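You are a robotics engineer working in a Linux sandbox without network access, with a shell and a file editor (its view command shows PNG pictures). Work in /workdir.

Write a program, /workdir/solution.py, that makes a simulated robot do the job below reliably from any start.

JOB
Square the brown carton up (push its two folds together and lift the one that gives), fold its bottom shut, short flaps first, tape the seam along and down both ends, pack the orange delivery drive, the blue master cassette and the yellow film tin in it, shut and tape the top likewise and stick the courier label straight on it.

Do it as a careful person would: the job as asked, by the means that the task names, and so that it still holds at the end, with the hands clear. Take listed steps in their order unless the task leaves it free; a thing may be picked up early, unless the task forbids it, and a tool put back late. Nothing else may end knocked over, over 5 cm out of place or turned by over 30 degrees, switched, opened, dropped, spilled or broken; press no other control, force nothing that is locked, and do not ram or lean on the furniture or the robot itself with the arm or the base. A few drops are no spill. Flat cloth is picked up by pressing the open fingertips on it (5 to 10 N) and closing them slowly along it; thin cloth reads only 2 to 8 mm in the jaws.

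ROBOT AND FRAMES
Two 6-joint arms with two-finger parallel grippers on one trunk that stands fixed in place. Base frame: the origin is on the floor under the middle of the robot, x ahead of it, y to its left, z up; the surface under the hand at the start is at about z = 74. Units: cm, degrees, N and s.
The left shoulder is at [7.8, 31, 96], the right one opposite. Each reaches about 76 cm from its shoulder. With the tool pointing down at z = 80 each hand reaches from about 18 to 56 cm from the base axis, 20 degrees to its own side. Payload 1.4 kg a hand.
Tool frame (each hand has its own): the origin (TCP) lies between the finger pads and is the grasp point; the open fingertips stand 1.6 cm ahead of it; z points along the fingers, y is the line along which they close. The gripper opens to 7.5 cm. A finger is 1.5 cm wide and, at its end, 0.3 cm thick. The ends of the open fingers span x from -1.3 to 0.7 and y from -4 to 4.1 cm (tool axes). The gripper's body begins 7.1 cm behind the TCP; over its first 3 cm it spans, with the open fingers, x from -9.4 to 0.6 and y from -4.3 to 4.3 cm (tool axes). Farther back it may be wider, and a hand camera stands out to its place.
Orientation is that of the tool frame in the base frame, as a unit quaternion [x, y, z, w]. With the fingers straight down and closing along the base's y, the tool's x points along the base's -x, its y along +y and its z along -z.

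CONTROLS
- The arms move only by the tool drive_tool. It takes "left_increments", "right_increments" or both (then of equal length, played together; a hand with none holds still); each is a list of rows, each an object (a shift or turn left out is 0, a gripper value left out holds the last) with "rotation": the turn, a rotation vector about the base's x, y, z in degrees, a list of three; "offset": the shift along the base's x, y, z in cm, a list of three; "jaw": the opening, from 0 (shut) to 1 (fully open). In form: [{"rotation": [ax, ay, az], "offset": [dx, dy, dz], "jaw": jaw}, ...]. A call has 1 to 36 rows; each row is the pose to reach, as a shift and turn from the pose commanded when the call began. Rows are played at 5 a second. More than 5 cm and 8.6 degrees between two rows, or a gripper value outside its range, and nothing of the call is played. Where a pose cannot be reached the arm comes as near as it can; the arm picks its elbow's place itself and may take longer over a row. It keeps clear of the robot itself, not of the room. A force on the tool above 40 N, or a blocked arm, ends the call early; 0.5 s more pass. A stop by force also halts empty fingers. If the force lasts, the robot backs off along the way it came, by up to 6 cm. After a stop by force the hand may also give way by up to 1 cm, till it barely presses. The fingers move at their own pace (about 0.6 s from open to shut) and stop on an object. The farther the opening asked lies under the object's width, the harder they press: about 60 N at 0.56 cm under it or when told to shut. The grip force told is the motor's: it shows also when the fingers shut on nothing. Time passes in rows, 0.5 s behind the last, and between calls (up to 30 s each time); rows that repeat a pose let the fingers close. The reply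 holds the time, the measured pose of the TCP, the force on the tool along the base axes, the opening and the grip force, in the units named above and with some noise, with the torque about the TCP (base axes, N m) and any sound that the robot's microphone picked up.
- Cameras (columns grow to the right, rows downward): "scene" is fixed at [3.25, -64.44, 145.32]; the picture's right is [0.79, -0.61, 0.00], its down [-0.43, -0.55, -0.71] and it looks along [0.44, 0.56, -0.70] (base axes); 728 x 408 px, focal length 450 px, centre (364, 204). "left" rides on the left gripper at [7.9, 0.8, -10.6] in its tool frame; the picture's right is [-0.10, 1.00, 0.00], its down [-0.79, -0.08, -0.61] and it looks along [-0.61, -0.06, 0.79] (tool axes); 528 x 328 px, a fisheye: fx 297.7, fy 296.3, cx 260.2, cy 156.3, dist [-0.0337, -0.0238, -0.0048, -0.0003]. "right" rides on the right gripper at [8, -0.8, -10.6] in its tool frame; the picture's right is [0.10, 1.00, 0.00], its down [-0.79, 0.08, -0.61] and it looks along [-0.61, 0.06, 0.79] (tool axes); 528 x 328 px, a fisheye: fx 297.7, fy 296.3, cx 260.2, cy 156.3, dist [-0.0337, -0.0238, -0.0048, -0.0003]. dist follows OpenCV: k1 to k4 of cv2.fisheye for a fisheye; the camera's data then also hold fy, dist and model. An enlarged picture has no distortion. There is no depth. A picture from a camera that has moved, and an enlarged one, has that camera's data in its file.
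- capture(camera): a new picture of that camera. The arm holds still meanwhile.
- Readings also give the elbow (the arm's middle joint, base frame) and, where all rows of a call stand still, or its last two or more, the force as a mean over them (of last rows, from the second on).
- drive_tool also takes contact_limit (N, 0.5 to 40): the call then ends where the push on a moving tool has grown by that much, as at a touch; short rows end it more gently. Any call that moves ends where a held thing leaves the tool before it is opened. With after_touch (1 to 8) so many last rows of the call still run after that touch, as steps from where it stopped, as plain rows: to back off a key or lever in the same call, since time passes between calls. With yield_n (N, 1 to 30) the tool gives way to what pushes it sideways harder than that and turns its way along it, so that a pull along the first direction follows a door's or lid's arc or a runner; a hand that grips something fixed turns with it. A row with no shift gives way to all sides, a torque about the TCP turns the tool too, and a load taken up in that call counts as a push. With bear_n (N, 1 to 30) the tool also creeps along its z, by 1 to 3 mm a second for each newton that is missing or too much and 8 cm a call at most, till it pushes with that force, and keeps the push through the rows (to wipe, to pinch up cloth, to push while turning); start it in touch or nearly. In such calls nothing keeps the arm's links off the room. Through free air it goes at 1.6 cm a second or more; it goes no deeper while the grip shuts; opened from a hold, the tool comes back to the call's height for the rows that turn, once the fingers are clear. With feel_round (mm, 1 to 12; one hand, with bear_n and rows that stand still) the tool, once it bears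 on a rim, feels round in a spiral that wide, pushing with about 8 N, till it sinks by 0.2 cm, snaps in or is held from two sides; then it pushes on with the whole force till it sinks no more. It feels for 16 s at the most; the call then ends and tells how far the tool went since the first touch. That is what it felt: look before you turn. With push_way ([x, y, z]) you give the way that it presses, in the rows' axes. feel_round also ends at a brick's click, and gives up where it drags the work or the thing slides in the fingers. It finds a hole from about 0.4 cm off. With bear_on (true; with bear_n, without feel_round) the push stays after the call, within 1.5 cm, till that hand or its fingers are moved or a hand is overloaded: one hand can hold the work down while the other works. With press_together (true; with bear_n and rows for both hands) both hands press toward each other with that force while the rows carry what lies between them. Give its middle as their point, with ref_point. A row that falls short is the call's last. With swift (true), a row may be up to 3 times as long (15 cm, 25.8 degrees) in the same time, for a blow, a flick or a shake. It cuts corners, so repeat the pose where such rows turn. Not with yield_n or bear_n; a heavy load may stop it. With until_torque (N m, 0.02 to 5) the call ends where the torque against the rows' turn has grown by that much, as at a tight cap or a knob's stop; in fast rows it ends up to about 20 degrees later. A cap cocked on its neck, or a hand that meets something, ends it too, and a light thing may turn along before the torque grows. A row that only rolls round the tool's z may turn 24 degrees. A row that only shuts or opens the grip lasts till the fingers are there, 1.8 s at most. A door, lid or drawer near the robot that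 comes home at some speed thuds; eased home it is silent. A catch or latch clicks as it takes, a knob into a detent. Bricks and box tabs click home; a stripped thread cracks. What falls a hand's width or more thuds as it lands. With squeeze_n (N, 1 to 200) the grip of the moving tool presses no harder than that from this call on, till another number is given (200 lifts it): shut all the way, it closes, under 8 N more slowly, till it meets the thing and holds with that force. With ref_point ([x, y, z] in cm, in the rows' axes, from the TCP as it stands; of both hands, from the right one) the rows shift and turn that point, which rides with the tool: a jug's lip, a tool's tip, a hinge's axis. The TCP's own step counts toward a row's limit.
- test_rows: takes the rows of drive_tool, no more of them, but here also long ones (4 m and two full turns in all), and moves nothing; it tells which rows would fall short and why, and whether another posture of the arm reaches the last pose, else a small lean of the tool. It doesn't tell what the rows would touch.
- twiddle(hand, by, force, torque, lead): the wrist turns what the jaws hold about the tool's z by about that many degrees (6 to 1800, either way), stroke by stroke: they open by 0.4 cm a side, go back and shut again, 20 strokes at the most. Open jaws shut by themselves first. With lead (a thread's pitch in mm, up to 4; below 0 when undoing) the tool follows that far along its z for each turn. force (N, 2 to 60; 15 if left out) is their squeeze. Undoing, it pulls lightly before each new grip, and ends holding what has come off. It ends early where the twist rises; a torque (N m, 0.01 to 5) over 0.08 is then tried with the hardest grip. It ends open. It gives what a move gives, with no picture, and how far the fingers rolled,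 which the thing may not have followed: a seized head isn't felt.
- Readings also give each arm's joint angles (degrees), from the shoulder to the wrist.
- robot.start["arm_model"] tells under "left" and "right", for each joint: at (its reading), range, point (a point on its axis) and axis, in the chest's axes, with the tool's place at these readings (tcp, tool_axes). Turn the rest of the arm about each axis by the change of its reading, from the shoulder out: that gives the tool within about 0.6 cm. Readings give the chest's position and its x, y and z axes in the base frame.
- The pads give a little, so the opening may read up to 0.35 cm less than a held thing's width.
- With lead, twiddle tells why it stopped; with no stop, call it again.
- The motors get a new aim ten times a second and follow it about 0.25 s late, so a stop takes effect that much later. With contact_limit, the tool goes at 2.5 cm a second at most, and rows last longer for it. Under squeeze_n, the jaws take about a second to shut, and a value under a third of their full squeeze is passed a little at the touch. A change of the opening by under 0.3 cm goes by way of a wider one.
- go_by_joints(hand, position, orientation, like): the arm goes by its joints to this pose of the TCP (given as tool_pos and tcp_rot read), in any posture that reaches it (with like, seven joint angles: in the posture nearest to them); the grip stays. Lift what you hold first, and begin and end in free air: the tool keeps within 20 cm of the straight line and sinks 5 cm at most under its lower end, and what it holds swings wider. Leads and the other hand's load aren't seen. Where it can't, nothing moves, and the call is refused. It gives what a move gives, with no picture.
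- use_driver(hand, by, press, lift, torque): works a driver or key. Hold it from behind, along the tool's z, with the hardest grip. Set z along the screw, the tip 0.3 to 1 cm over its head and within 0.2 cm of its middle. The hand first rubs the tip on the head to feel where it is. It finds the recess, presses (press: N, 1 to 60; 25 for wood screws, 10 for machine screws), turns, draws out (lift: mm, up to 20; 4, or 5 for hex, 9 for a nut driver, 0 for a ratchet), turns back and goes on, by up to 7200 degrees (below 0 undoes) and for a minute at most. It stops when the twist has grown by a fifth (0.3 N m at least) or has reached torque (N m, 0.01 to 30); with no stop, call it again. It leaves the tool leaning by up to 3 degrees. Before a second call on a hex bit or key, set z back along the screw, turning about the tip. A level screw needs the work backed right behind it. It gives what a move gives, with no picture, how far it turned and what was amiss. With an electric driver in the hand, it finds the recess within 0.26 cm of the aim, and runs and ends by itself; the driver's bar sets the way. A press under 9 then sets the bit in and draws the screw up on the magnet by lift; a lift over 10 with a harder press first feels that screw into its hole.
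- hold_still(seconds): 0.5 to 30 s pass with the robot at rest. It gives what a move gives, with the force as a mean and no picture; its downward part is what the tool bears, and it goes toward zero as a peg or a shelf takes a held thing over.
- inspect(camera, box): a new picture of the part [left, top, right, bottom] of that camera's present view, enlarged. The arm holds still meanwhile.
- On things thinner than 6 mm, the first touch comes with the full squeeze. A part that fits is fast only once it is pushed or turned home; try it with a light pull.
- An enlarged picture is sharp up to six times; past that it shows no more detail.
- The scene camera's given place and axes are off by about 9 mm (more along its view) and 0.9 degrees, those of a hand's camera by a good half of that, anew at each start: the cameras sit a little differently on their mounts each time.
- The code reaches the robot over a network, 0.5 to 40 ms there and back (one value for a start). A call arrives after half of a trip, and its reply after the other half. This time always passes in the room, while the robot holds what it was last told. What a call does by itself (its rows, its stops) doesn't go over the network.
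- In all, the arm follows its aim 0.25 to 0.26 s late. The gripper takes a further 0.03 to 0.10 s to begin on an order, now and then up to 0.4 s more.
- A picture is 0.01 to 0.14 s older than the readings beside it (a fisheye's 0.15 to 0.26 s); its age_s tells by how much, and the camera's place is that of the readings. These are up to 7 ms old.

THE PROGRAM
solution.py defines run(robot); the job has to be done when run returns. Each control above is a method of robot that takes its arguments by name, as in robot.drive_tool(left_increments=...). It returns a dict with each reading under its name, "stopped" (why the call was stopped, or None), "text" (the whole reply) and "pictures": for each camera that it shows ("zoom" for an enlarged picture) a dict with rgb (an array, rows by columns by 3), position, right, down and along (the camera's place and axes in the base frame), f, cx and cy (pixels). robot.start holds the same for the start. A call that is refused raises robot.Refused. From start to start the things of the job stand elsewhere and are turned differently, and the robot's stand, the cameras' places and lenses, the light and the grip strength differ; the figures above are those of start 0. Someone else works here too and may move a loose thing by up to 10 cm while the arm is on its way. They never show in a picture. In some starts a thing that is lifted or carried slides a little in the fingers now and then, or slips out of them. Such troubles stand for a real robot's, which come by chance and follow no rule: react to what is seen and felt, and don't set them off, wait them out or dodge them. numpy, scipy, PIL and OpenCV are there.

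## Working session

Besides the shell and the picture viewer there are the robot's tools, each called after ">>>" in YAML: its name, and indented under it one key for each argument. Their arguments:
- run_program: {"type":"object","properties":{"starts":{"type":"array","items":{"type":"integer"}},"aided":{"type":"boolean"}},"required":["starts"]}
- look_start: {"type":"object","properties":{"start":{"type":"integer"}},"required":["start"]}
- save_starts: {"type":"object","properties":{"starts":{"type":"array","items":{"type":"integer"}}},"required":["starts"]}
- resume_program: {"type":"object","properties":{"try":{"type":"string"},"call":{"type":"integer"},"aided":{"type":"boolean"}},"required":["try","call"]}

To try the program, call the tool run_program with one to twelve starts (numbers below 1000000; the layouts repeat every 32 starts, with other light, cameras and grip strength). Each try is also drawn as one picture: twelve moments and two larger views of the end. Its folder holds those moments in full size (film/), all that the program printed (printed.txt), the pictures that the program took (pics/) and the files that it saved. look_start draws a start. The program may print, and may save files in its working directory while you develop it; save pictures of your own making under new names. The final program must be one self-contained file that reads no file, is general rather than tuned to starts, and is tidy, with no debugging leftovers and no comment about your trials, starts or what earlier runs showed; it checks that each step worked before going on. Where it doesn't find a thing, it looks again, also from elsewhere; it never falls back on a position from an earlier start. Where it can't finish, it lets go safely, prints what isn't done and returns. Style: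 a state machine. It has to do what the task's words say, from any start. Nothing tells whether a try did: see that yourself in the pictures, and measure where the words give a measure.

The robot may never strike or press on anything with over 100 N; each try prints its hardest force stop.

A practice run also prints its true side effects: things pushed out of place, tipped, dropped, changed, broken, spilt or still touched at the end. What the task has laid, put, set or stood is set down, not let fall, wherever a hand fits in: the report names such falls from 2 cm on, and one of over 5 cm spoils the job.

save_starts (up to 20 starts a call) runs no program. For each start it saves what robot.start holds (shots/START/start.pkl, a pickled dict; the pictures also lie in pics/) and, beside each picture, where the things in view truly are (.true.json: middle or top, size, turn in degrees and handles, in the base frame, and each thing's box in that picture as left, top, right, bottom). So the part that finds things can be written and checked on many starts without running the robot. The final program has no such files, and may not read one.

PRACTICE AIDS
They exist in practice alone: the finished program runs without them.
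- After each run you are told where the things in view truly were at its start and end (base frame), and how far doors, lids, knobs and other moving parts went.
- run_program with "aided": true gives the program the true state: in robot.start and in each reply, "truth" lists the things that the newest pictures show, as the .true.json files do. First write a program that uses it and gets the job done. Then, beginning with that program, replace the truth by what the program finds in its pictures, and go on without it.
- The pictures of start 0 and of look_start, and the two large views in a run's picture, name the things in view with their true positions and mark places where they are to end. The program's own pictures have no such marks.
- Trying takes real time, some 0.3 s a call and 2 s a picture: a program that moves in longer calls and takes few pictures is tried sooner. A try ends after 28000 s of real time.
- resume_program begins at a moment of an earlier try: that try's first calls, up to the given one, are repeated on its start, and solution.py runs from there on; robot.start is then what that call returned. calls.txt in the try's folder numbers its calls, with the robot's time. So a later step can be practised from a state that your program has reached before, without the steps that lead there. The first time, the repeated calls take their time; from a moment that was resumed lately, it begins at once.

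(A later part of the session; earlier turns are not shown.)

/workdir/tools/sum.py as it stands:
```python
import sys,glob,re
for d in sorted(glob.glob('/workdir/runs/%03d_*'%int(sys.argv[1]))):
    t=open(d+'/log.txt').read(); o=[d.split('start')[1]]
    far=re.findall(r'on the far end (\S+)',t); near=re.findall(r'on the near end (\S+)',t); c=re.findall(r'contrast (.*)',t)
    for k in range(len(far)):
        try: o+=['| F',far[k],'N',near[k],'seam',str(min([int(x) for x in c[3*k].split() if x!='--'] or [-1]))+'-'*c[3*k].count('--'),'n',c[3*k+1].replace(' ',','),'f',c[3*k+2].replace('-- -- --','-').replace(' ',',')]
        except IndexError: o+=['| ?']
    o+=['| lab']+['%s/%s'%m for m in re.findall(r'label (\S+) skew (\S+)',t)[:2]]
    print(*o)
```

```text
truly, at the start (base frame, cm): brown carton middle [41.3, -2.5, 74.2], turned -104.0 degrees; orange delivery drive middle [34.1, 15.5, 75.0], turned -81.0 degrees; brown carton inside top [37.2, -1.5, 80.8], turned -104.0 degrees; blue master cassette middle [45.4, 19.5, 74.8], turned 59.0 degrees; yellow film tin middle [61.5, 0.3, 75.0], turned 178.0 degrees; courier label middle [61.1, 19.4, 81.5], turned -117.0 degrees; brown carton left bottom flap middle [34.7, 2.8, 74.8], turned to 0.0 degrees (shut 90.0, open 0.0); brown carton left wall middle [42.2, 0.9, 74.8], turned to 2.0 degrees (shut 90.0, open 0.0); brown carton front bottom flap middle [33.4, -0.5, 74.2], turned to 0.0 degrees (shut 90.0, open 0.0); brown carton left top flap middle [49.7, -0.9, 74.8], turned to 0.0 degrees (shut 90.0, open 0.0); red tape gun middle [49.3, -41.1, 76.9], turned 0.0 degrees; brown carton front top flap middle [49.2, -4.4, 74.2], turned to 0.0 degrees (shut 90.0, open 0.0); label feeder middle [64.1, 17.9, 77.7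], turned -117.0 degrees; brown carton right wall middle [37.3, -18.5, 74.4], turned to 2.0 degrees (shut 90.0, open 0.0); brown carton right bottom flap middle [29.8, -16.6, 74.4], turned to -0.0 degrees (shut 90.0, open 0.0); brown carton back bottom flap middle [30.3, -13.1, 75.0], turned to 0.0 degrees (shut 90.0, open 0.0)
truly, at the end (base frame, cm): brown carton middle [41.2, -9.7, 79.0], turned 154.0 degrees; courier label middle [45.2, -3.7, 84.0], turned -116.0 degrees; red tape gun middle [48.8, -41.7, 76.9], turned 0.0 degrees; brown carton front top flap middle [42.6, -6.7, 83.8], turned to 90.3 degrees (shut 90.0, open 0.0); yellow t-shirt middle [52.8, 61.3, 77.2], its own corners (two of the hem, then the upper outer ends) [[50.4, 58.6, 74.1], [51.4, 64.4, 74.1], [49.9, 70.4, 74.1], [57.4, 56.6, 74.1]], the middle of its top edge [54.0, 63.0, 79.8], 20% lying open; brown carton front bottom flap middle [42.6, -6.7, 74.2], turned to 90.0 degrees (shut 90.0, open 0.0); brown carton right top flap middle [37.9, -0.6, 83.4], turned to 90.0 degrees (shut 90.0, open 0.0); brown carton left wall middle [53.2, -8.1, 79.0], turned to 89.1 degrees (shut 90.0, open 0.0); brown carton right wall middle [34.9, 0.8, 79.0], turned to 89.1 degrees (shut 90.0, open 0.0); brown carton back top flap middle [45.4, -0.6, 83.8], turned to 90.3 degrees (shut 90.0, open 0.0); brown carton back wall middle [46.9, 2.4, 79.0], turned to 90.9 degrees (shut 90.0, open 0.0); label feeder middle [64.0, 17.9, 77.7], turned -117.0 degrees
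truly, parts that move: brown carton left bottom flap turns from 90 (shut) to 0 (open) degrees: 0 at the start, 0 to 159.5 on the way, 89.7 at the end; brown carton left wall turns from 90 (shut) to 0 (open) degrees: 2 at the start, 2 to 111.7 on the way, 89.1 at the end; brown carton front bottom flap turns from 90 (shut) to 0 (open) degrees: 0 at the start, -2.2 to 90.6 on the way, 90 at the end; brown carton left top flap turns from 90 (shut) to 0 (open) degrees: 0 at the start, 0 to 156.7 on the way, 90 at the end; brown carton front top flap turns from 90 (shut) to 0 (open) degrees: 0 at the start, -1.5 to 90.5 on the way, 90.3 at the end; brown carton right wall turns from 90 (shut) to 0 (open) degrees: 2 at the start, 2 to 93.9 on the way, 89.1 at the end; brown carton right bottom flap turns from 90 (shut) to 0 (open) degrees: -0 at the start, -0 to 156.8 on the way, 89.7 at the end; brown carton back bottom flap turns from 90 (shut) to 0 (open) degrees: 0 at the start, -1.8 to 90.6 on the way, 90.1 at the end

start 149: the program ran to its end; ended at 858 s after 611 calls; force stops 0; side effects: none; picture: runs/085_start149/film.png
truly, at the start (base frame, cm): orange delivery drive middle [30.0, 23.2, 75.0], turned 100.0 degrees; brown carton inside top [33.7, 0.0, 80.8], turned -102.0 degrees; blue master cassette middle [42.3, 16.6, 74.8], turned -94.0 degrees; yellow film tin middle [56.6, 1.2, 75.0], turned -14.0 degrees; courier label middle [58.8, 19.4, 81.5], turned -95.0 degrees; brown carton back bottom flap middle [27.2, -11.9, 75.0], turned to 0.0 degrees (shut 90.0, open 0.0); brown carton front bottom flap middle [29.9, 0.8, 74.2], turned to 0.0 degrees (shut 90.0, open 0.0); brown carton back wall middle [35.1, -13.6, 75.0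], turned to 178.0 degrees (shut 90.0, open 0.0); brown carton left bottom flap middle [31.0, 4.1, 74.8], turned to 0.0 degrees (shut 90.0, open 0.0); brown carton left wall middle [38.6, 2.5, 74.8], turned to 2.0 degrees (shut 90.0, open 0.0); brown carton back top flap middle [43.1, -15.3, 75.0], turned to 0.0 degrees (shut 90.0, open 0.0); brown carton front top flap middle [45.8, -2.6, 74.2], turned to 0.0 degrees (shut 90.0, open 0.0); brown carton left top flap middle [46.1, 0.9, 74.8], turned to 0.0 degrees (shut 90.0, open 0.0); red tape gun middle [41.9, -38.5, 76.9], turned 7.0 degrees; label feeder middle [62.1, 19.1, 77.7], turned -95.0 degrees
truly, at the end (base frame, cm): brown carton middle [41.4, -9.7, 79.0], turned 155.0 degrees; courier label middle [45.2, -4.1, 84.0], turned -114.0 degrees; red tape gun middle [42.3, -39.0, 76.9], turned 8.0 degrees; brown carton front top flap middle [42.8, -6.7, 83.8], turned to 90.3 degrees (shut 90.0, open 0.0); yellow t-shirt middle [47.8, 61.3, 77.2], its own corners (two of the hem, then the upper outer ends) [[45.4, 58.6, 74.1], [46.4, 64.4, 74.1], [44.9, 70.4, 74.1], [52.4, 56.6, 74.1]], the middle of its top edge [49.0, 63.0, 79.8], 20% lying open; brown carton left top flap middle [50.3, -6.6, 83.4], turned to 90.0 degrees (shut 90.0, open 0.0); brown carton right top flap middle [37.9, -0.6, 83.4], turned to 90.0 degrees (shut 90.0, open 0.0); brown carton front bottom flap middle [42.8, -6.7, 74.2], turned to 90.0 degrees (shut 90.0, open 0.0); label feeder middle [62.1, 19.1, 77.7], turned -95.0 degrees; brown carton left wall middle [53.3, -7.9, 79.0], turned to 89.0 degrees (shut 90.0, open 0.0); brown carton right wall middle [34.9, 0.7, 79.0], turned to 89.0 degrees (shut 90.0, open 0.0); brown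 carton back top flap middle [45.5, -0.5, 83.8], turned to 90.3 degrees (shut 90.0, open 0.0); brown carton back wall middle [46.9, 2.5, 79.0], turned to 91.0 degrees (shut 90.0, open 0.0)
truly, parts that move: brown carton back bottom flap turns from 90 (shut) to 0 (open) degrees: 0 at the start, -1.8 to 90.6 on the way, 90.1 at the end; brown carton front bottom flap turns from 90 (shut) to 0 (open) degrees: 0 at the start, -2.8 to 90.6 on the way, 90 at the end; brown carton back wall turns from 90 (shut) to 0 (open) degrees: 178 at the start, 67.9 to 178 on the way, 91 at the end; brown carton left bottom flap turns from 90 (shut) to 0 (open) degrees: 0 at the start, 0 to 158.4 on the way, 89.8 at the end; brown carton left wall turns from 90 (shut) to 0 (open) degrees: 2 at the start, 2 to 112.1 on the way, 89 at the end; brown carton back top flap turns from 90 (shut) to 0 (open) degrees: 0 at the start, -1.3 to 90.4 on the way, 90.3 at the end; brown carton front top flap turns from 90 (shut) to 0 (open) degrees: 0 at the start, -1.5 to 90.4 on the way, 90.3 at the end; brown carton left top flap turns from 90 (shut) to 0 (open) degrees: 0 at the start, 0 to 156.6 on the way, 90 at the end

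start 150: the program ran to its end; ended at 820 s after 584 calls; force stops 0; side effects: none; picture: runs/085_start150/film.png
truly, at the start (base frame, cm): brown carton middle [46.5, -14.6, 74.2], turned -102.0 degrees; orange delivery drive middle [41.0, 3.9, 75.0], turned 10.0 degrees; brown carton inside top [42.3, -13.7, 80.8], turned -102.0 degrees; blue master cassette middle [41.8, 20.2, 74.8], turned -176.0 degrees; yellow film tin middle [52.6, 3.0, 75.0], turned -7.0 degrees; courier label middle [61.6, 10.3, 81.5], turned -73.0 degrees; brown carton front bottom flap middle [38.5, -12.9, 74.2], turned to 0.0 degrees (shut 90.0, open 0.0); brown carton left bottom flap middle [39.6, -9.5, 74.8], turned to 0.0 degrees (shut 90.0, open 0.0); brown carton back bottom flap middle [35.7, -25.6, 75.0], turned to 0.0 degrees (shut 90.0, open 0.0); brown carton right bottom flap middle [35.4, -29.1, 74.4], turned to -0.0 degrees (shut 90.0, open 0.0); brown carton left wall middle [47.2, -11.2, 74.8], turned to 2.0 degrees (shut 90.0, open 0.0); brown carton back wall middle [43.7, -27.3, 75.0], turned to 178.0 degrees (shut 90.0, open 0.0); brown carton left top flap middle [54.8, -12.8, 74.8], turned to 0.0 degrees (shut 90.0, open 0.0); brown carton front top flap middle [54.4, -16.4, 74.2], turned to 0.0 degrees (shut 90.0, open 0.0); brown carton back top flap middle [51.6, -29.0, 75.0], turned to 0.0 degrees (shut 90.0, open 0.0); yellow t-shirt middle [57.8, 56.3, 77.2], its own corners (two of the hem, then the upper outer ends) [[55.4, 53.6, 74.1], [56.4, 59.4, 74.1], [54.9, 65.4, 74.1], [62.4, 51.6, 74.1]], the middle of its top edge [59.0, 58.0, 79.8], 20% lying open
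truly, at the end (base frame, cm): brown carton middle [40.9, -10.7, 79.0], turned 154.0 degrees; courier label middle [44.3, -4.8, 84.0], turned -116.0 degrees; red tape gun middle [53.3, -43.5, 76.9], turned -3.0 degrees; brown carton front top flap middle [42.3, -7.7, 83.8], turned to 90.3 degrees (shut 90.0, open 0.0); brown carton right top flap middle [37.4, -1.4, 83.3], turned to 91.5 degrees (shut 90.0, open 0.0); yellow t-shirt middle [57.8, 56.3, 77.2], its own corners (two of the hem, then the upper outer ends) [[55.4, 53.6, 74.1], [56.4, 59.4, 74.1], [54.9, 65.4, 74.1], [62.4, 51.6, 74.1]], the middle of its top edge [59.0, 58.0, 79.8], 20% lying open; brown carton left wall middle [52.7, -8.9, 79.0], turned to 87.0 degrees (shut 90.0, open 0.0); brown carton back top flap middle [44.7, -1.3, 83.8], turned to 90.3 degrees (shut 90.0, open 0.0); brown carton right wall middle [34.4, 0.0, 79.0], turned to 87.0 degrees (shut 90.0, open 0.0); brown carton back wall middle [46.1, 1.6, 79.0], turned to 93.0 degrees (shut 90.0, open 0.0); brown carton right bottom flap middle [37.4, -1.4, 74.5], turned to 89.6 degrees (shut 90.0, open 0.0); label feeder middle [64.7, 11.3, 77.7], turned -73.0 degrees
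truly, parts that move: brown carton front bottom flap turns from 90 (shut) to 0 (open) degrees: 0 at the start, -2.3 to 90.8 on the way, 90 at the end; brown carton left bottom flap turns from 90 (shut) to 0 (open) degrees: 0 at the start, 0 to 159.1 on the way, 89.8 at the end; brown carton back bottom flap turns from 90 (shut) to 0 (open) degrees: 0 at the start, -1.7 to 90.8 on the way, 90 at the end; brown carton right bottom flap turns from 90 (shut) to 0 (open) degrees: -0 at the start, -0 to 157.4 on the way, 89.6 at the end; brown carton left wall turns from 90 (shut) to 0 (open) degrees: 2 at the start, 2 to 112.5 on the way, 87 at the end; brown carton back wall turns from 90 (shut) to 0 (open) degrees: 178 at the start, 67.5 to 178 on the way, 93 at the end; brown carton left top flap turns from 90 (shut) to 0 (open) degrees: 0 at the start, 0 to 156.5 on the way, 89.9 at the end; brown carton front top flap turns from 90 (shut) to 0 (open) degrees: 0 at the start, -1.4 to 90.4 on the way, 90.3 at the end

start 151: the program ran to its end; ended at 839 s after 593 calls; force stops 0; side effects: none; picture: runs/085_start151/film.png
truly, at the start (base frame, cm): brown carton middle [50.3, -8.2, 74.2], turned -62.0 degrees; orange delivery drive middle [49.5, 12.3, 75.0], turned -140.0 degrees; brown carton inside top [46.6, -10.2, 80.8], turned -62.0 degrees; blue master cassette middle [50.9, 27.2, 74.8], turned 61.0 degrees; yellow film tin middle [63.3, 18.5, 75.0], turned 38.0 degrees; courier label middle [74.8, 17.0, 81.5], turned -81.0 degrees; brown carton left bottom flap middle [41.8, -8.8, 74.8], turned to 0.0 degrees (shut 90.0, open 0.0); brown carton front bottom flap middle [43.1, -12.1, 74.2], turned to 0.0 degrees (shut 90.0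, open 0.0); brown carton left wall middle [48.6, -5.1, 74.8], turned to 2.0 degrees (shut 90.0, open 0.0); brown carton back bottom flap middle [49.3, -23.5, 75.0], turned to 0.0 degrees (shut 90.0, open 0.0); yellow t-shirt middle [62.8, 61.3, 77.2], its own corners (two of the hem, then the upper outer ends) [[60.4, 58.6, 74.1], [61.4, 64.4, 74.1], [59.9, 70.4, 74.1], [67.4, 56.6, 74.1]], the middle of its top edge [64.0, 63.0, 79.8], 20% lying open; brown carton left top flap middle [55.4, -1.5, 74.8], turned to 0.0 degrees (shut 90.0, open 0.0); brown carton front top flap middle [57.4, -4.4, 74.2], turned to 0.0 degrees (shut 90.0, open 0.0); brown carton back wall middle [56.5, -19.7, 75.0], turned to 178.0 degrees (shut 90.0, open 0.0)
truly, at the end (base frame, cm): brown carton middle [43.9, -8.4, 79.0], turned 158.0 degrees; courier label middle [47.1, -2.2, 84.0], turned -111.0 degrees; red tape gun middle [58.4, -39.3, 76.9], turned -3.0 degrees; brown carton front top flap middle [45.1, -5.3, 83.8], turned to 90.2 degrees (shut 90.0, open 0.0); brown carton right top flap middle [39.9, 0.4, 83.4], turned to 89.9 degrees (shut 90.0, open 0.0); brown carton right wall middle [36.8, 1.6, 79.0], turned to 89.1 degrees (shut 90.0, open 0.0); brown carton back wall middle [48.6, 4.1, 79.0], turned to 90.9 degrees (shut 90.0, open 0.0); brown carton back top flap middle [47.4, 1.0, 83.8], turned to 90.3 degrees (shut 90.0, open 0.0); yellow t-shirt middle [62.8, 61.3, 77.2], its own corners (two of the hem, then the upper outer ends) [[60.4, 58.6, 74.1], [61.4, 64.4, 74.1], [59.9, 70.4, 74.1], [67.4, 56.6, 74.1]], the middle of its top edge [64.0, 63.0, 79.8], 20% lying open
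truly, parts that move: brown carton left bottom flap turns from 90 (shut) to 0 (open) degrees: 0 at the start, 0 to 159.3 on the way, 89.7 at the end; brown carton front bottom flap turns from 90 (shut) to 0 (open) degrees: 0 at the start, -2.1 to 90.7 on the way, 90 at the end; brown carton left wall turns from 90 (shut) to 0 (open) degrees: 2 at the start, 2 to 112.8 on the way, 89.1 at the end; brown carton back bottom flap turns from 90 (shut) to 0 (open) degrees: 0 at the start, -1.3 to 90.7 on the way, 90.1 at the end; brown carton left top flap turns from 90 (shut) to 0 (open) degrees: 0 at the start, 0 to 156.9 on the way, 89.9 at the end; brown carton front top flap turns from 90 (shut) to 0 (open) degrees: 0 at the start, -1.7 to 90.4 on the way, 90.2 at the end; brown carton back wall turns from 90 (shut) to 0 (open) degrees: 178 at the start, 67.2 to 178 on the way, 90.9 at the end; brown carton back top flap turns from 90 (shut) to 0 (open) degrees: 0 at the start, -1.9 to 90.4 on the way, 90.3 at the end

start 152: the program ran to its end; ended at 859 s after 591 calls; force stops 0; side effects: none; picture: runs/085_start152/film.png
truly, at the start (base frame, cm): brown carton middle [37.9, -4.3, 74.2], turned -99.0 degrees; orange delivery drive middle [32.3, 31.7, 75.0], turned -48.0 degrees; brown carton inside top [33.7, -3.6, 80.8], turned -99.0 degrees; blue master cassette middle [38.2, 15.9, 74.8], turned -71.0 degrees; yellow film tin middle [50.0, 13.3, 75.0], turned -53.0 degrees; courier label middle [60.8, 24.4, 81.5], turned -90.0 degrees; brown carton left bottom flap middle [30.8, 0.4, 74.8], turned to 0.0 degrees (shut 90.0, open 0.0); brown carton front bottom flap middle [29.9, -3.0, 74.2], turned to 0.0 degrees (shut 90.0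, open 0.0); brown carton left wall middle [38.4, -0.8, 74.8], turned to 2.0 degrees (shut 90.0, open 0.0); brown carton back bottom flap middle [27.8, -15.8, 75.0], turned to 0.0 degrees (shut 90.0, open 0.0); brown carton back wall middle [35.8, -17.1, 75.0], turned to 178.0 degrees (shut 90.0, open 0.0); brown carton right bottom flap middle [27.6, -19.3, 74.4], turned to -0.0 degrees (shut 90.0, open 0.0); brown carton left top flap middle [46.1, -2.1, 74.8], turned to 0.0 degrees (shut 90.0, open 0.0); brown carton right wall middle [35.2, -20.6, 74.4], turned to 2.0 degrees (shut 90.0, open 0.0); brown carton front top flap middle [45.9, -5.6, 74.2], turned to 0.0 degrees (shut 90.0, open 0.0); brown carton back top flap middle [43.8, -18.4, 75.0], turned to 0.0 degrees (shut 90.0, open 0.0)
truly, at the end (base frame, cm): brown carton middle [41.5, -10.2, 79.0], turned 153.0 degrees; courier label middle [45.2, -4.2, 84.0], turned -115.0 degrees; red tape gun middle [44.5, -36.9, 76.9], turned 0.0 degrees; brown carton front top flap middle [42.9, -7.2, 83.8], turned to 90.2 degrees (shut 90.0, open 0.0); brown carton front bottom flap middle [42.9, -7.2, 74.2], turned to 90.0 degrees (shut 90.0, open 0.0); brown carton right top flap middle [38.1, -0.9, 83.3], turned to 91.4 degrees (shut 90.0, open 0.0); label feeder middle [64.0, 24.4, 77.7], turned -90.0 degrees; brown carton left wall middle [53.3, -8.6, 79.0], turned to 87.0 degrees (shut 90.0, open 0.0); yellow t-shirt middle [47.8, 66.3, 77.2], its own corners (two of the hem, then the upper outer ends) [[45.4, 63.6, 74.1], [46.4, 69.4, 74.1], [44.9, 75.4, 74.1], [52.4, 61.6, 74.1]], the middle of its top edge [49.0, 68.0, 79.8], 20% lying open; brown carton back top flap middle [45.4, -0.9, 83.8], turned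 to 90.3 degrees (shut 90.0, open 0.0); brown carton right wall middle [35.0, 0.5, 79.0], turned to 87.0 degrees (shut 90.0, open 0.0); brown carton back wall middle [46.8, 2.1, 79.0], turned to 93.0 degrees (shut 90.0, open 0.0)
truly, parts that move: brown carton left bottom flap turns from 90 (shut) to 0 (open) degrees: 0 at the start, 0 to 158.3 on the way, 89.8 at the end; brown carton front bottom flap turns from 90 (shut) to 0 (open) degrees: 0 at the start, -2.4 to 90.7 on the way, 90 at the end; brown carton left wall turns from 90 (shut) to 0 (open) degrees: 2 at the start, 2 to 113.1 on the way, 87 at the end; brown carton back bottom flap turns from 90 (shut) to 0 (open) degrees: 0 at the start, -1.6 to 90.7 on the way, 90 at the end; brown carton back wall turns from 90 (shut) to 0 (open) degrees: 178 at the start, 67 to 178 on the way, 93 at the end; brown carton right bottom flap turns from 90 (shut) to 0 (open) degrees: -0 at the start, -0 to 158.3 on the way, 93.6 at the end; brown carton left top flap turns from 90 (shut) to 0 (open) degrees: 0 at the start, 0 to 157.6 on the way, 90 at the end; brown carton right wall turns from 90 (shut) to 0 (open) degrees: 2 at the start, 2 to 113 on the way, 87 at the end

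start 153: the program ran to its end; ended at 853 s after 606 calls; force stops 0; side effects: none; picture: runs/085_start153/film.png
truly, at the start (base frame, cm): brown carton middle [40.7, -15.2, 74.2], turned -114.0 degrees; orange delivery drive middle [35.6, 14.0, 75.0], turned 77.0 degrees; brown carton inside top [36.8, -13.5, 80.8], turned -114.0 degrees; blue master cassette middle [45.5, 14.1, 74.8], turned -80.0 degrees; yellow film tin middle [44.2, 3.1, 75.0], turned 170.0 degrees; courier label middle [57.2, 10.2, 81.5], turned -71.0 degrees; brown carton front bottom flap middle [33.3, -11.8, 74.2], turned to 0.0 degrees (shut 90.0, open 0.0); brown carton left bottom flap middle [35.1, -8.8, 74.8], turned to 0.0 degrees (shut 90.0, open 0.0); brown carton back bottom flap middle [27.9, -23.6, 75.0], turned to 0.0 degrees (shut 90.0, open 0.0); brown carton left wall middle [42.1, -12.0, 74.8], turned to 2.0 degrees (shut 90.0, open 0.0); brown carton back wall middle [35.3, -27.0, 75.0], turned to 178.0 degrees (shut 90.0, open 0.0); brown carton right bottom flap middle [26.8, -27.0, 74.4], turned to -0.0 degrees (shut 90.0, open 0.0); brown carton right wall middle [33.8, -30.2, 74.4], turned to 2.0 degrees (shut 90.0, open 0.0); brown carton left top flap middle [49.2, -15.2, 74.8], turned to 0.0 degrees (shut 90.0, open 0.0); brown carton front top flap middle [48.1, -18.6, 74.2], turned to 0.0 degrees (shut 90.0, open 0.0); brown carton back top flap middle [42.7, -30.4, 75.0], turned to 0.0 degrees (shut 90.0, open 0.0)
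truly, at the end (base frame, cm): brown carton middle [41.4, -9.7, 79.0], turned 156.0 degrees; courier label middle [45.1, -3.6, 84.1], turned -114.0 degrees; red tape gun middle [45.5, -46.8, 76.9], turned 1.0 degrees; brown carton front top flap middle [42.8, -6.7, 83.8], turned to 90.3 degrees (shut 90.0, open 0.0); yellow t-shirt middle [52.8, 56.3, 77.2], its own corners (two of the hem, then the upper outer ends) [[50.4, 53.6, 74.1], [51.4, 59.4, 74.1], [49.9, 65.4, 74.1], [57.4, 51.6, 74.1]], the middle of its top edge [54.0, 58.0, 79.8], 20% lying open; brown carton right top flap middle [37.9, -0.8, 83.4], turned to 89.9 degrees (shut 90.0, open 0.0); brown carton front bottom flap middle [42.8, -6.7, 74.2], turned to 90.0 degrees (shut 90.0, open 0.0); brown carton left wall middle [53.4, -7.8, 79.0], turned to 89.0 degrees (shut 90.0, open 0.0); brown carton right wall middle [34.8, 0.6, 79.0], turned to 89.0 degrees (shut 90.0, open 0.0); brown carton back top flap middle [45.4, -0.5, 83.8], turned to 90.3 degrees (shut 90.0, open 0.0); brown carton back wall middle [46.8, 2.5, 79.0], turned to 91.0 degrees (shut 90.0, open 0.0); label feeder middle [60.3, 11.3, 77.7], turned -71.0 degrees; carton leaflet middle [74.5, -26.5, 87.3], turned -87.0 degrees
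truly, parts that move: brown carton front bottom flap turns from 90 (shut) to 0 (open) degrees: 0 at the start, -1.5 to 90.7 on the way, 90 at the end; brown carton left bottom flap turns from 90 (shut) to 0 (open) degrees: 0 at the start, 0 to 158.8 on the way, 89.8 at the end; brown carton back bottom flap turns from 90 (shut) to 0 (open) degrees: 0 at the start, -1.6 to 90.7 on the way, 90.1 at the end; brown carton left wall turns from 90 (shut) to 0 (open) degrees: 2 at the start, 2 to 112 on the way, 89 at the end; brown carton back wall turns from 90 (shut) to 0 (open) degrees: 178 at the start, 68 to 178 on the way, 91 at the end; brown carton right bottom flap turns from 90 (shut) to 0 (open) degrees: -0 at the start, -0 to 158.1 on the way, 90 at the end; brown carton right wall turns from 90 (shut) to 0 (open) degrees: 2 at the start, 2 to 112 on the way, 89 at the end; brown carton left top flap turns from 90 (shut) to 0 (open) degrees: 0 at the start, 0 to 157.7 on the way, 89.9 at the end

start 156: the program ran to its end; ended at 837 s after 587 calls; force stops 0; side effects: none; picture: runs/085_start156/film.png
truly, at the start (base frame, cm): brown carton middle [46.5, -0.7, 74.2], turned -78.0 degrees; orange delivery drive middle [40.5, 17.7, 75.0], turned -87.0 degrees; brown carton inside top [42.4, -1.5, 80.8], turned -78.0 degrees; blue master cassette middle [55.4, 30.9, 74.8], turned -168.0 degrees; yellow film tin middle [55.0, 18.8, 75.0], turned 102.0 degrees; courier label middle [73.4, 18.2, 81.5], turned -84.0 degrees; brown carton front bottom flap middle [38.6, -2.3, 74.2], turned to 0.0 degrees (shut 90.0, open 0.0); brown carton left bottom flap middle [38.2, 1.2, 74.8], turned to 0.0 degrees (shut 90.0, open 0.0);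 brown carton back bottom flap middle [41.2, -15.0, 75.0], turned to 0.0 degrees (shut 90.0, open 0.0); brown carton left wall middle [45.8, 2.8, 74.8], turned to 2.0 degrees (shut 90.0, open 0.0); brown carton back wall middle [49.2, -13.4, 75.0], turned to 178.0 degrees (shut 90.0, open 0.0); brown carton left top flap middle [53.4, 4.3, 74.8], turned to 0.0 degrees (shut 90.0, open 0.0); brown carton front top flap middle [54.5, 1.0, 74.2], turned to 0.0 degrees (shut 90.0, open 0.0); brown carton back top flap middle [57.1, -11.7, 75.0], turned to 0.0 degrees (shut 90.0, open 0.0); red tape gun middle [54.9, -30.3, 76.9], turned -4.0 degrees
truly, at the end (base frame, cm): brown carton middle [46.4, 1.0, 79.0], turned -26.0 degrees; courier label middle [44.6, -5.3, 84.0], turned -115.0 degrees; brown carton back wall middle [41.0, -11.3, 79.0], turned to 93.0 degrees (shut 90.0, open 0.0); red tape gun middle [54.9, -31.0, 76.9], turned -4.0 degrees; brown carton back top flap middle [42.5, -8.3, 83.8], turned to 90.2 degrees (shut 90.0, open 0.0); brown carton right top flap middle [49.8, -8.4, 83.4], turned to 90.0 degrees (shut 90.0, open 0.0); brown carton left top flap middle [37.6, -2.0, 83.4], turned to 90.0 degrees (shut 90.0, open 0.0); brown carton back bottom flap middle [42.5, -8.3, 74.2], turned to 90.0 degrees (shut 90.0, open 0.0); brown carton right wall middle [52.8, -9.7, 79.0], turned to 87.0 degrees (shut 90.0, open 0.0); brown carton front top flap middle [44.9, -2.0, 83.8], turned to 90.3 degrees (shut 90.0, open 0.0); brown carton left wall middle [34.6, -0.7, 79.0], turned to 87.0 degrees (shut 90.0, open 0.0); yellow t-shirt middle [57.8, 66.3, 77.2], its own corners (two of the hem, then the upper outer ends) [[55.4, 63.6, 74.1], [56.4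, 69.4, 74.1], [54.9, 75.4, 74.1], [62.4, 61.6, 74.1]], the middle of its top edge [59.0, 68.0, 79.8], 20% lying open
truly, parts that move: brown carton front bottom flap turns from 90 (shut) to 0 (open) degrees: 0 at the start, -2.4 to 90.6 on the way, 90 at the end; brown carton left bottom flap turns from 90 (shut) to 0 (open) degrees: 0 at the start, 0 to 159.2 on the way, 90 at the end; brown carton back bottom flap turns from 90 (shut) to 0 (open) degrees: 0 at the start, -1.5 to 90.6 on the way, 90 at the end; brown carton left wall turns from 90 (shut) to 0 (open) degrees: 2 at the start, 2 to 112.3 on the way, 87 at the end; brown carton back wall turns from 90 (shut) to 0 (open) degrees: 178 at the start, 67.7 to 178 on the way, 93 at the end; brown carton left top flap turns from 90 (shut) to 0 (open) degrees: 0 at the start, -0.1 to 159.4 on the way, 90 at the end; brown carton front top flap turns from 90 (shut) to 0 (open) degrees: 0 at the start, -1.3 to 90.4 on the way, 90.3 at the end; brown carton back top flap turns from 90 (shut) to 0 (open) degrees: 0 at the start, -1.5 to 90.4 on the way, 90.2 at the end

start 157: the program ran to its end; ended at 845 s after 598 calls; force stops 0; side effects: none; picture: runs/085_start157/film.png
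truly, at the start (base frame, cm): orange delivery drive middle [39.2, 13.2, 75.0], turned -65.0 degrees; brown carton inside top [41.8, -18.3, 80.8], turned -97.0 degrees; blue master cassette middle [59.1, 8.8, 74.8], turned -100.0 degrees; yellow film tin middle [61.5, -2.7, 75.0], turned -174.0 degrees; courier label middle [69.5, 4.3, 81.5], turned -85.0 degrees; brown carton left bottom flap middle [38.7, -14.4, 74.8], turned to 0.0 degrees (shut 90.0, open 0.0); brown carton front bottom flap middle [37.9, -17.8, 74.2], turned to 0.0 degrees (shut 90.0, open 0.0); brown carton back bottom flap middle [36.4, -30.7, 75.0], turned to 0.0 degrees (shut 90.0, open 0.0); brown carton left wall middle [46.4, -15.3, 74.8], turned to 2.0 degrees (shut 90.0, open 0.0); brown carton right bottom flap middle [36.3, -34.3, 74.4], turned to -0.0 degrees (shut 90.0, open 0.0); brown carton back wall middle [44.4, -31.7, 75.0], turned to 178.0 degrees (shut 90.0, open 0.0); brown carton left top flap middle [54.1, -16.2, 74.8], turned to 0.0 degrees (shut 90.0, open 0.0); brown carton right wall middle [44.0, -35.2, 74.4], turned to 2.0 degrees (shut 90.0, open 0.0); brown carton front top flap middle [54.0, -19.7, 74.2], turned to 0.0 degrees (shut 90.0, open 0.0); brown carton back top flap middle [52.5, -32.6, 75.0], turned to 0.0 degrees (shut 90.0, open 0.0); brown carton right top flap middle [51.7, -36.1, 74.4], turned to -0.0 degrees (shut 90.0, open 0.0)
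truly, at the end (base frame, cm): brown carton middle [41.9, -10.4, 79.0], turned 156.0 degrees; courier label middle [45.6, -4.4, 84.0], turned -114.0 degrees; brown carton front top flap middle [43.3, -7.4, 83.8], turned to 90.3 degrees (shut 90.0, open 0.0); red tape gun middle [53.2, -51.7, 76.9], turned 2.0 degrees; yellow t-shirt middle [57.8, 51.3, 77.2], its own corners (two of the hem, then the upper outer ends) [[55.4, 48.6, 74.1], [56.4, 54.4, 74.1], [54.9, 60.4, 74.1], [62.4, 46.6, 74.1]], the middle of its top edge [59.0, 53.0, 79.8], 20% lying open; brown carton left top flap middle [50.8, -7.1, 83.4], turned to 89.9 degrees (shut 90.0, open 0.0); brown carton right top flap middle [38.2, -1.4, 83.4], turned to 89.9 degrees (shut 90.0, open 0.0); brown carton front bottom flap middle [43.3, -7.4, 74.2], turned to 90.0 degrees (shut 90.0, open 0.0); brown carton left wall middle [53.8, -8.3, 79.0], turned to 88.9 degrees (shut 90.0, open 0.0); brown carton back top flap middle [45.7, -1.1, 83.8], turned to 90.3 degrees (shut 90.0, open 0.0); brown carton right wall middle [35.2, -0.1, 79.0], turned to 88.9 degrees (shut 90.0, open 0.0); brown carton back wall middle [47.1, 1.9, 79.0], turned to 91.1 degrees (shut 90.0, open 0.0)
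truly, parts that move: brown carton left bottom flap turns from 90 (shut) to 0 (open) degrees: 0 at the start, 0 to 159.5 on the way, 89.7 at the end; brown carton front bottom flap turns from 90 (shut) to 0 (open) degrees: 0 at the start, -2 to 90.6 on the way, 90 at the end; brown carton back bottom flap turns from 90 (shut) to 0 (open) degrees: 0 at the start, -0.3 to 90.7 on the way, 90.1 at the end; brown carton left wall turns from 90 (shut) to 0 (open) degrees: 2 at the start, 2 to 112.4 on the way, 88.9 at the end; brown carton right bottom flap turns from 90 (shut) to 0 (open) degrees: -0 at the start, -0 to 158.2 on the way, 89.8 at the end; brown carton back wall turns from 90 (shut) to 0 (open) degrees: 178 at the start, 67.6 to 178 on the way, 91.1 at the end; brown carton left top flap turns from 90 (shut) to 0 (open) degrees: 0 at the start, 0 to 158 on the way, 89.9 at the end; brown carton right wall turns from 90 (shut) to 0 (open) degrees: 2 at the start, 2 to 112.4 on the way, 88.9 at the end

start 159: the program ran to its end; ended at 885 s after 625 calls; force stops 0; side effects: none; picture: runs/085_start159/film.png
truly, at the start (base frame, cm): orange delivery drive middle [39.9, 23.5, 75.0], turned 110.0 degrees; brown carton inside top [46.9, -5.4, 80.8], turned -122.0 degrees; blue master cassette middle [36.7, 11.4, 74.8], turned -22.0 degrees; yellow film tin middle [49.3, 25.4, 75.0], turned -93.0 degrees; courier label middle [58.0, 14.4, 81.5], turned -75.0 degrees; brown carton back bottom flap middle [36.7, -14.4, 75.0], turned to 0.0 degrees (shut 90.0, open 0.0); brown carton right bottom flap middle [35.2, -17.5, 74.4], turned to -0.0 degrees (shut 90.0, open 0.0); brown carton front bottom flap middle [43.5, -3.3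, 74.2], turned to 0.0 degrees (shut 90.0, open 0.0); brown carton left bottom flap middle [45.7, -0.5, 74.8], turned to 0.0 degrees (shut 90.0, open 0.0); brown carton back wall middle [43.6, -18.6, 75.0], turned to 178.0 degrees (shut 90.0, open 0.0); brown carton right wall middle [41.7, -21.6, 74.4], turned to 2.0 degrees (shut 90.0, open 0.0); brown carton left wall middle [52.3, -4.6, 74.8], turned to 2.0 degrees (shut 90.0, open 0.0); brown carton back top flap middle [50.5, -22.9, 75.0], turned to 0.0 degrees (shut 90.0, open 0.0); brown carton right top flap middle [48.3, -25.7, 74.4], turned to -0.0 degrees (shut 90.0, open 0.0); brown carton front top flap middle [57.3, -11.9, 74.2], turned to 0.0 degrees (shut 90.0, open 0.0); label feeder middle [61.2, 15.2, 77.7], turned -75.0 degrees
truly, at the end (base frame, cm): brown carton middle [46.3, 2.1, 79.0], turned -27.0 degrees; courier label middle [44.9, -4.4, 84.0], turned -115.0 degrees; red tape gun middle [45.6, -39.7, 76.9], turned 3.0 degrees; brown carton back wall middle [40.8, -10.1, 79.0], turned to 93.0 degrees (shut 90.0, open 0.0); brown carton back top flap middle [42.3, -7.1, 83.8], turned to 90.3 degrees (shut 90.0, open 0.0); brown carton right top flap middle [49.6, -7.2, 83.4], turned to 90.1 degrees (shut 90.0, open 0.0); yellow t-shirt middle [52.8, 61.3, 77.2], its own corners (two of the hem, then the upper outer ends) [[50.4, 58.6, 74.1], [51.4, 64.4, 74.1], [49.9, 70.4, 74.1], [57.4, 56.6, 74.1]], the middle of its top edge [54.0, 63.0, 79.8], 20% lying open; brown carton back bottom flap middle [42.3, -7.1, 74.2], turned to 90.0 degrees (shut 90.0, open 0.0); brown carton left top flap middle [37.5, -0.7, 83.4], turned to 90.0 degrees (shut 90.0, open 0.0); brown carton right wall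 middle [52.6, -8.6, 79.0], turned to 87.0 degrees (shut 90.0, open 0.0); brown carton front top flap middle [44.8, -0.8, 83.8], turned to 90.3 degrees (shut 90.0, open 0.0); brown carton left wall middle [34.4, 0.6, 79.0], turned to 87.0 degrees (shut 90.0, open 0.0); label feeder middle [61.2, 15.2, 77.7], turned -75.0 degrees
truly, parts that move: brown carton back bottom flap turns from 90 (shut) to 0 (open) degrees: 0 at the start, -3.6 to 90.5 on the way, 90 at the end; brown carton right bottom flap turns from 90 (shut) to 0 (open) degrees: -0 at the start, -0.1 to 159.1 on the way, 89.7 at the end; brown carton front bottom flap turns from 90 (shut) to 0 (open) degrees: 0 at the start, -1.5 to 90.5 on the way, 90.1 at the end; brown carton left bottom flap turns from 90 (shut) to 0 (open) degrees: 0 at the start, 0 to 158.4 on the way, 90 at the end; brown carton back wall turns from 90 (shut) to 0 (open) degrees: 178 at the start, 67.9 to 178 on the way, 93 at the end; brown carton right wall turns from 90 (shut) to 0 (open) degrees: 2 at the start, 2 to 112.1 on the way, 87 at the end; brown carton left wall turns from 90 (shut) to 0 (open) degrees: 2 at the start, 2 to 112.1 on the way, 87 at the end; brown carton back top flap turns from 90 (shut) to 0 (open) degrees: 0 at the start, -1.4 to 90.4 on the way, 90.3 at the end
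```

```bash
cd /workdir && python3 tools/sum.py 085; grep -H '!!' runs/085_start*/log.txt | cut -c1-220
```

```text
134 | F ...x..x....x N ....x....x..x.... seam 19 n 118,91,87 f 6,6,4 | F .xx.x.x....x N ....x...x......x. seam 41 n 95,55,48 f 20,18,16 | lab 0.47/-0.7 0.88/-0.7
140 | F ...x..x....x N ....x...x...x.... seam 25 n 136,116,110 f 12,11,6 | F ..xx..xx.... N ....x....x..x... seam 58 n 136,95,89 f 19,14,9 | lab 0.44/-1.4 0.89/1.4
147 | F ...x..x....x N ....x...x...x..... seam 37 n 102,98,98 f 14,15,9 | F ..x.x.x....x N ....x....x..x... seam 52 n 72,57,52 f 13,19,21 | lab 0.48/2.8 0.88/0.0
148 | F ...x..x....x N .....x..x..x...... seam 22 n 92,88,86 f 15,12,14 | F ..x.x.x....x N ....x....x.x.xx. seam 48 n 71,55,43 f 9,8,5 | lab 0.44/-1.4 0.84/0.0
149 | F ...x..x....x N ....x...x..x..... seam 19 n 88,68,61 f 11,17,16 | F ..x.x.x....x N ....x...x..x.... seam 65 n 52,29,24 f 35,33,31 | lab 0.51/-0.7 0.89/1.4
150 | F ...x..x....x N ....x....x..x.... seam 55 n 126,112,109 f 12,9,0 | F ..x.x.x....x N ....x...x...x... seam 56 n 135,101,93 f 23,19,13 | lab 0.46/2.8 0.90/-0.7
151 | F ...x...x....x N ....x...x...x.... seam 60 n 97,90,79 f 7,4,2 | F ..x.x.x....x N ............x......x. seam 66 n 122,104,98 f 20,19,20 | lab 0.44/2.8 0.89/0.0
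152 | F ...x..x....x N ....x...x...x..... seam 47 n 76,67,61 f 22,24,24 | F .xxx..x....x N ....x....x..x... seam 59 n 36,32,27 f 33,27,22 | lab 0.43/4.9 0.89/1.4
153 | F ...x..x....x N ....x...x...x.... seam 36 n 113,100,99 f 37,35,34 | F ..x.x.x....x N ....x...x..x... seam 63 n 102,56,42 f 28,25,21 | lab 0.46/-0.7 0.90/0.0
156 | F ...x..x.x..x N ....x...x...x.... seam 50 n 136,112,108 f 7,10,9 | F ..x...x....x N .....x..x..x..x seam 63 n 130,99,95 f 20,16,12 | lab 0.44/0.7 0.90/1.4
157 | F ...x..x....x N ....x...x..x...... seam 54 n 109,89,87 f 30,34,33 | F .xxx..x....x N ....x...x..x.... seam 61 n 141,105,81 f 4,6,7 | lab 0.44/3.5 0.90/0.0
159 | F ...x..x....x N ....x....x..x..... seam 20 n 125,110,103 f 10,11,10 | F ..x.x.x...x. N ....x....x.x.x.. seam 64 n 107,59,43 f 16,14,11 | lab 0.50/0.7 0.90/1.4
runs/085_start134/log.txt:!! #128 square_up: stopped in row 3 (right hand): the force on the tool passed its limit at 40 N (the readings are from after the stop); the commanded pose is now the measured one
runs/085_start147/log.txt:!! #147 square_up: the carton did not open
runs/085_start148/log.txt:!! #135 square_up: stopped in row 4 (right hand): the force on the tool passed its limit at 40 N (the readings are from after the stop); the commanded pose is now the measured one
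runs/085_start148/log.txt:!! #168 square_up: stopped in row 4 (right hand): the force on the tool passed its limit at 40 N (the readings are from after the stop); the commanded pose is now the measured one
runs/085_start149/log.txt:!! #343 pack: stopped in row 3 (left hand): the held thing left the tool; the commanded pose is now the measured one
runs/085_start159/log.txt:!! #132 square_up: the carton did not open
```

```bash
cd /workdir; grep -n "def \|^class " src/f_job.py | head -120
```

```text
3:class Taper:
11:    def __init__(self, arms, lid):
15:    def step(self, x, z, lean, force=NOTHING):
21:    def far_steps(self):
26:    def near_steps(self):
31:    def steadying(self, x=1, yaw=0, tilt=35):
36:    def roller(self):
39:    def sight(self, bare, view):
43:        def across(view, image, xs, zs):
57:    def roll(self, x, z, lean, push=NOTHING, slack=0.7):
73:    def up_far_end(self):
89:    def begin_seam(self):
96:    def finish_seam(self):
104:    def down_near_end(self):
130:class Job:
133:    def __init__(self, robot):
149:    def run(self):
166:    def recover(self):
191:    def grip(self, hand, thing, width, balls, squeeze=200):
199:    def let_go(self, hand, wider):
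205:    def leave(self, hand):
210:    def put_back(self, hand):
219:    def come_to(self, thing, hand, plan, opening):
234:    def survey(self):
242:    def turn_gun(self):
247:        def plan(yaw, nearer, aside):
255:    def plan(self):
260:        def spots(x, y, outline):
264:        def taping(spot, yaw):
269:        def packing(spot, yaw):
272:        def squaring(spot):
284:    def clear(self):
289:        def lanes(order):
303:    def make_handy(self, item, needed):
312:    def slide_way(self, item, needed, others):
317:        def crowding(points):
322:        def faults(points, spare):
337:    def drawing(self, thing, hand, points):
341:        def plan(pitch, roll, yaw):
342:            def at(point, force=NOTHING):
351:    def drag(self, item, way):
361:        def plan():
364:            def pinching(pitch, share):
384:    def lay_out(self):
396:            def frames(aside):
399:            def room(aside):
413:    def popping(anchor, span=33.0):
418:        def step(angle, length, push, up=0.0, slid=0.0, tilt=50):
423:        def arc(corners, pushes):
433:    def widening(anchor, corner):
435:        def step(angle, push=0.0, gap=0.0, up=0.0):
445:    def pop(self, anchor):
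449:        def span():
452:        def from_here():
475:    def square_up(self):
480:    def widen(self):
489:    def check_opened(self, least):
496:    def clasping(frame, corner=48.0, stagger=4.4):
498:        def step(angle, gap=0.0, push=0.0, tilt=-3):
511:    def stand_up(self):
524:        def holding(left, pitch, tilt=65, push=4.2, press=0.0):
546:    def true_up(self):
557:    def push_corners(self):
565:        def plan(hand, pitch, tilt, roll):
576:    def facing(self, yaw, height=0.0):
581:    def fold(self, steps, stops, speed, slack=3.5):
591:    def spread_flaps(self):
599:        def plan(pitch, tilt):
609:    def short_flaps(self):
615:        def plan(hand, pitch, tilt):
616:            def on(angle, push=0.0, gap=0.0, lower=0.0):
641:    def carry(self, *way):
643:        def plan(hand, pitch, tilt):
644:            def at(frame, push=4.0, gap=0.0):
656:    def swing(self, place, tolerance=(2.0, 6.0)):
672:    def tow(self, begin, place):
676:        def plan(hand, side, back, lean, pitch, angle):
694:    def long_flaps(self):
700:        def plan(hand, pitch, tilt, x):
701:            def on(angle, gap=0.0):
714:        def spread(y, z, press=0.0):
726:    def slide_gun(self, goal):
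735:    def grasp_gun(self, hold, borne):
742:    def take_gun(self):
752:    def tape(self):
764:        def aside(yaw, pitch):
771:        def steady(**values):
781:    def lay_gun_down(self):
785:    def check_tape(self):
804:    def feel(self, height):
806:        def plan(pitch):
818:    def turn_over(self):
833:    def lowering(self, item, frame):
840:    def pack(self):
851:        def plan(yaw, lean):
867:    def look_inside(self):
883:    def take_label(self):
890:        def plan(pitch, tilt):
917:    def offering(self, x, y, z):
922:    def stick_label(self):
926:        def right(x, z, press=0.0):
941:    def check_label(self):
948:    def tidy(self):
957:def run(robot):
```

```bash
cd /workdir && sed -n 1,22p runs/085_start148/log.txt | cut -c1-250; sed -n 122,140p runs/085_start148/calls.txt | cut -c1-200; cat tools/play.py
```

```text
#52 t61 == survey  box 39.7,-8.8,74.6 y-14 r0 p90 th2
#65 t76 == turn_gun  box 39.7,-8.8,74.6 y-14 r0 p90 th2
#65 t76 == plan  box 39.7,-8.8,74.6 y-14 r0 p90 th2
  front 28 flat 44,-3 tape 44,-5 -28 pack 38,3 60
#115 t133 == clear  box 39.7,-8.8,74.6 y-14 r0 p90 th2
#132 t151 == lay_out  box 44.6,-10.0,74.6 y-4 r0 p90 th2
  #135 stopped: stopped in row 4 (right hand): the force on the tool passed its limit at 40 N (the readings are from after the stop); the commanded pose is now the measured one
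!! #135 square_up: stopped in row 4 (right hand): the force on the tool passed its limit at 40 N (the readings are from after the stop); the commanded pose is now the measured one
#135 t157    L[18.4,-0.4,-0.2] F0,0,-0 w0.0| R[-18.8,-0.1,0.4] F0,-0,-0 w0.7|  box 44.6,-10.0,74.6 y-4 r0 p90 th2
#165 t186 == lay_out R[-8.6,18.3,-14.5] F-0,-1,0 w7.5|  box 44.6,-10.0,74.6 y-4 r0 p90 th2
  #168 stopped: stopped in row 4 (right hand): the force on the tool passed its limit at 40 N (the readings are from after the stop); the commanded pose is now the measured one
!! #168 square_up: stopped in row 4 (right hand): the force on the tool passed its limit at 40 N (the readings are from after the stop); the commanded pose is now the measured one
#168 t192    L[18.3,-0.3,-0.3] F0,-0,0 w0.0| R[-18.7,-0.1,0.3] F0,-0,-0 w0.5|  box 44.6,-10.0,74.6 y-4 r0 p90 th2
#198 t222 == lay_out R[-8.5,18.2,-14.5] F-0,-1,0 w7.5|  box 44.6,-10.0,74.6 y-4 r0 p90 th2
#217 t255 == square_up L[8.9,13.1,-8.9] F0,-1,0 w7.5| R[-9.9,13.9,-15.1] F-0,1,-0 w7.5|  box 44.2,-8.5,79.5 y-5 r-0 p90 th52
#231 t284 == stand_up L[12.4,13.2,8.2] F0,-0,0 w7.5| R[-9.7,14.4,8.3] F-0,-0,0 w7.5|  box 43.7,-3.6,85.4 y0 r0 p180 th83 bot 33/39/-1/-1 top 0/0/4/0
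#231 t284 == true_up L[12.4,13.2,8.2] F0,-0,0 w7.5| R[-9.7,14.4,8.3] F-0,-0,0 w7.5|  box 43.7,-3.6,85.4 y0 r0 p180 th83 bot 33/39/-1/-1 top 0/0/4/0
#245 t310 == short_flaps L[12.1,13.1,8.3] F0,-0,0 w7.5| R[-10.1,14.2,8.4] F-0,-0,0 w7.5|  box 43.8,-3.7,85.4 y-0 r-0 p-180 th87 bot 104/105/-1/-1 top 0/0/3/0
#267 t345 == long_flaps L[-5.1,1.1,-0.2] F1,-0,-22 w3.6| R[0.4,-9.1,5.8] F-0,-1,1 w0.0|  box 43.8,-5.4,85.4 y61 r-0 p180 th87 bot 94/91/90/90 top 0/0/7/-3
#270 t348 == turn_gun L[-5.1,1.1,-0.2] F1,-0,-22 w3.6|  box 43.8,-5.5,85.4 y61 r0 p180 th87 bot 94/91/90/90 top 0/0/7/-3
#277 t359 == take_gun L[-5.1,1.1,-0.2] F1,-0,-22 w3.6|  true 35.3,-24.2,-4.7 a91|  box 43.8,-5.5,85.4 y61 r0 p180 th87 bot 94/91/90/90 top 0/0/7?/-3
  #283 sight shift -0.8 roller 8.8,1.4,3.3
122 139.2 s capture
123 141.3 s drive_tool
124 142.9 s drive_tool
125 145.9 s drive_tool
126 147.5 s drive_tool
127 149.0 s drive_tool
128 150.0 s hold_still
129 150.1 s capture
130 150.1 s capture
131 151.2 s hold_still
132 151.3 s capture
133 153.6 s drive_tool
134 155.4 s drive_tool
135 157.0 s drive_tool
136 157.8 s drive_tool
137 158.9 s drive_tool
138 160.0 s drive_tool
139 161.2 s drive_tool
140 162.3 s drive_tool
exec(open('/workdir/tools/lib.py').read())
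class Play:
    """A recorded run: views by call number."""
    def __init__(s,run,st):
        s.key=(run,st); s.rec=load_rec(s.key); s.start=dict(s.rec[0]['reply']); d=rundir(s.key)
        s.start['pictures']={c:dict(p,rgb=cv2.imread(next(f for f in (d+'/my/000_%s.png'%c,d+'/pics/000_%s.png'%c,'/workdir/shots/%d/pics/000_%s.png'%(st,c)) if os.path.exists(f)))[:,:,::-1].copy()) for c,p in s.start['pictures'].items()}
        s.job=Job(s); s.E=s.job.eyes; s.A=s.job.arms; s.first=[s.E.view(c,p) for c,p in s.start['pictures'].items()]
        s.shots=[k for k,r in s.rec.items() if r['name'] in('capture','inspect')]; s.at=0
    def view(s,k):
        s.A.reading=next(s.rec[j]['reply'] for j in range(k,-1,-1) if j in s.rec and 'left_tool_pos' in s.rec[j]['reply'])
        return s.E.view(s.rec[k]['args']['camera'],load_pic(s.key,k,s.rec))
    def truth(s,thing,k=9999):
        T=truth_upto(s.rec,k); T['label0']=next(truth_of(r)['courier label'] for r in s.rec.values() if 'courier label' in truth_of(r))
        return true_values(T,set(truth_of(s.rec[k])) if k in s.rec else T,thing)
    def state(s,k):
        s.exact=True; return restore(s.job,next(s.rec[j]['state'] for j in range(k,-1,-1) if j in s.rec and 'state' in s.rec[j]))
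    def feed(s):
        def look(cams):
            out=[s.view(k) for k in s.shots[s.at:s.at+len(cams)]]; s.at+=len(cams); return out
        s.E.look=look; s.job.pilot.go=lambda *a,**k:None
def show(s,parts,txt='',size=200):
    V=s.view; im=V.rgb[:,:,::-1].copy(); im[V.seen==0]//=2; k=size/im.shape[0]; im=cv2.resize(im,None,fx=k,fy=k,interpolation=cv2.INTER_AREA)
    for (_,ch),col in zip(s.patches,((0,255,0),(255,0,255))):
        m=cv2.resize(s.silhouette(parts,ch,s.shift)[0],im.shape[1::-1]); cv2.drawContours(im,cv2.findContours(m,cv2.RETR_LIST,cv2.CHAIN_APPROX_NONE)[0],-1,col,1)
    cv2.putText(im,txt,(2,12),0,.45,(0,255,255)); return im
KEEP=[]; _refine=refine
def refine(sightings,shape,*a,**k):
    r=_refine(sightings,shape,*a,**k); KEEP.append((sightings,shape(r[0]),r[1])); return r
def trace(run,st,a,b,k0=None):
    P=Play(run,st); P.state(k0 or b); P.T={}
    for k in range(a,b+1):
        r=P.rec.get(k)
        if not r or r['name']!='drive_tool': continue
        P.A.reading=r['reply']; P.n=k; P.T=truth_upto(P.rec,k); P.fresh=set(truth_of(r)); y=r['reply']
        print('#%d n%d'%(k,max(len(r['args'].get(h+'_increments',[])) for h in HANDS)),*['%s %s F%s'%(h[0],f1(P.A.tip(h)-74*Z),f1(y[h+'_force'],0)) for h in HANDS],Spy.carton(P),y.get('heard') or '')
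def guntrace(run,st,a,b):
    P=Play(run,st); P.state(b)
    for k in range(a,b+1):
        r=P.rec.get(k)
        if not r or r['name']!='drive_tool' or 'red tape gun' not in truth_of(r): continue
        A=P.A; A.reading=r['reply']; T=truth_upto(P.rec,k); g=T['red tape gun']; c=np.array(g['centre']); E=A.pose('right')@Gun.TAPING_HOLD.inv()
        B,_=true_box(T); B=Pose(B.p+4.98*Z,turn(Z,wrap(heading(B.R[:,0])-30,180)+30)); d=E.R.T@(c-g['handles'][0])
        R=Rotation.align_vectors([unit(c-g['handles'][0])],[E.R@unit(vec(9.35,1.75,0))])[0].as_matrix()@E.R
        print('#%d'%k,'read',f1(B.inv()@(E@Gun.ROLLER)),'true',f1(B.inv()@(c+R@vec(14.1,-5,0))),'handle',f1(E.inv()@g['handles'][0]),'dir %.1f %.1f'%(heading(d)-10.6,heading(d[::2])),'w%.2f'%A.width('right'),'g%.0f'%r['reply']['right_grip_force'],r['reply'].get('heard') or '')
```

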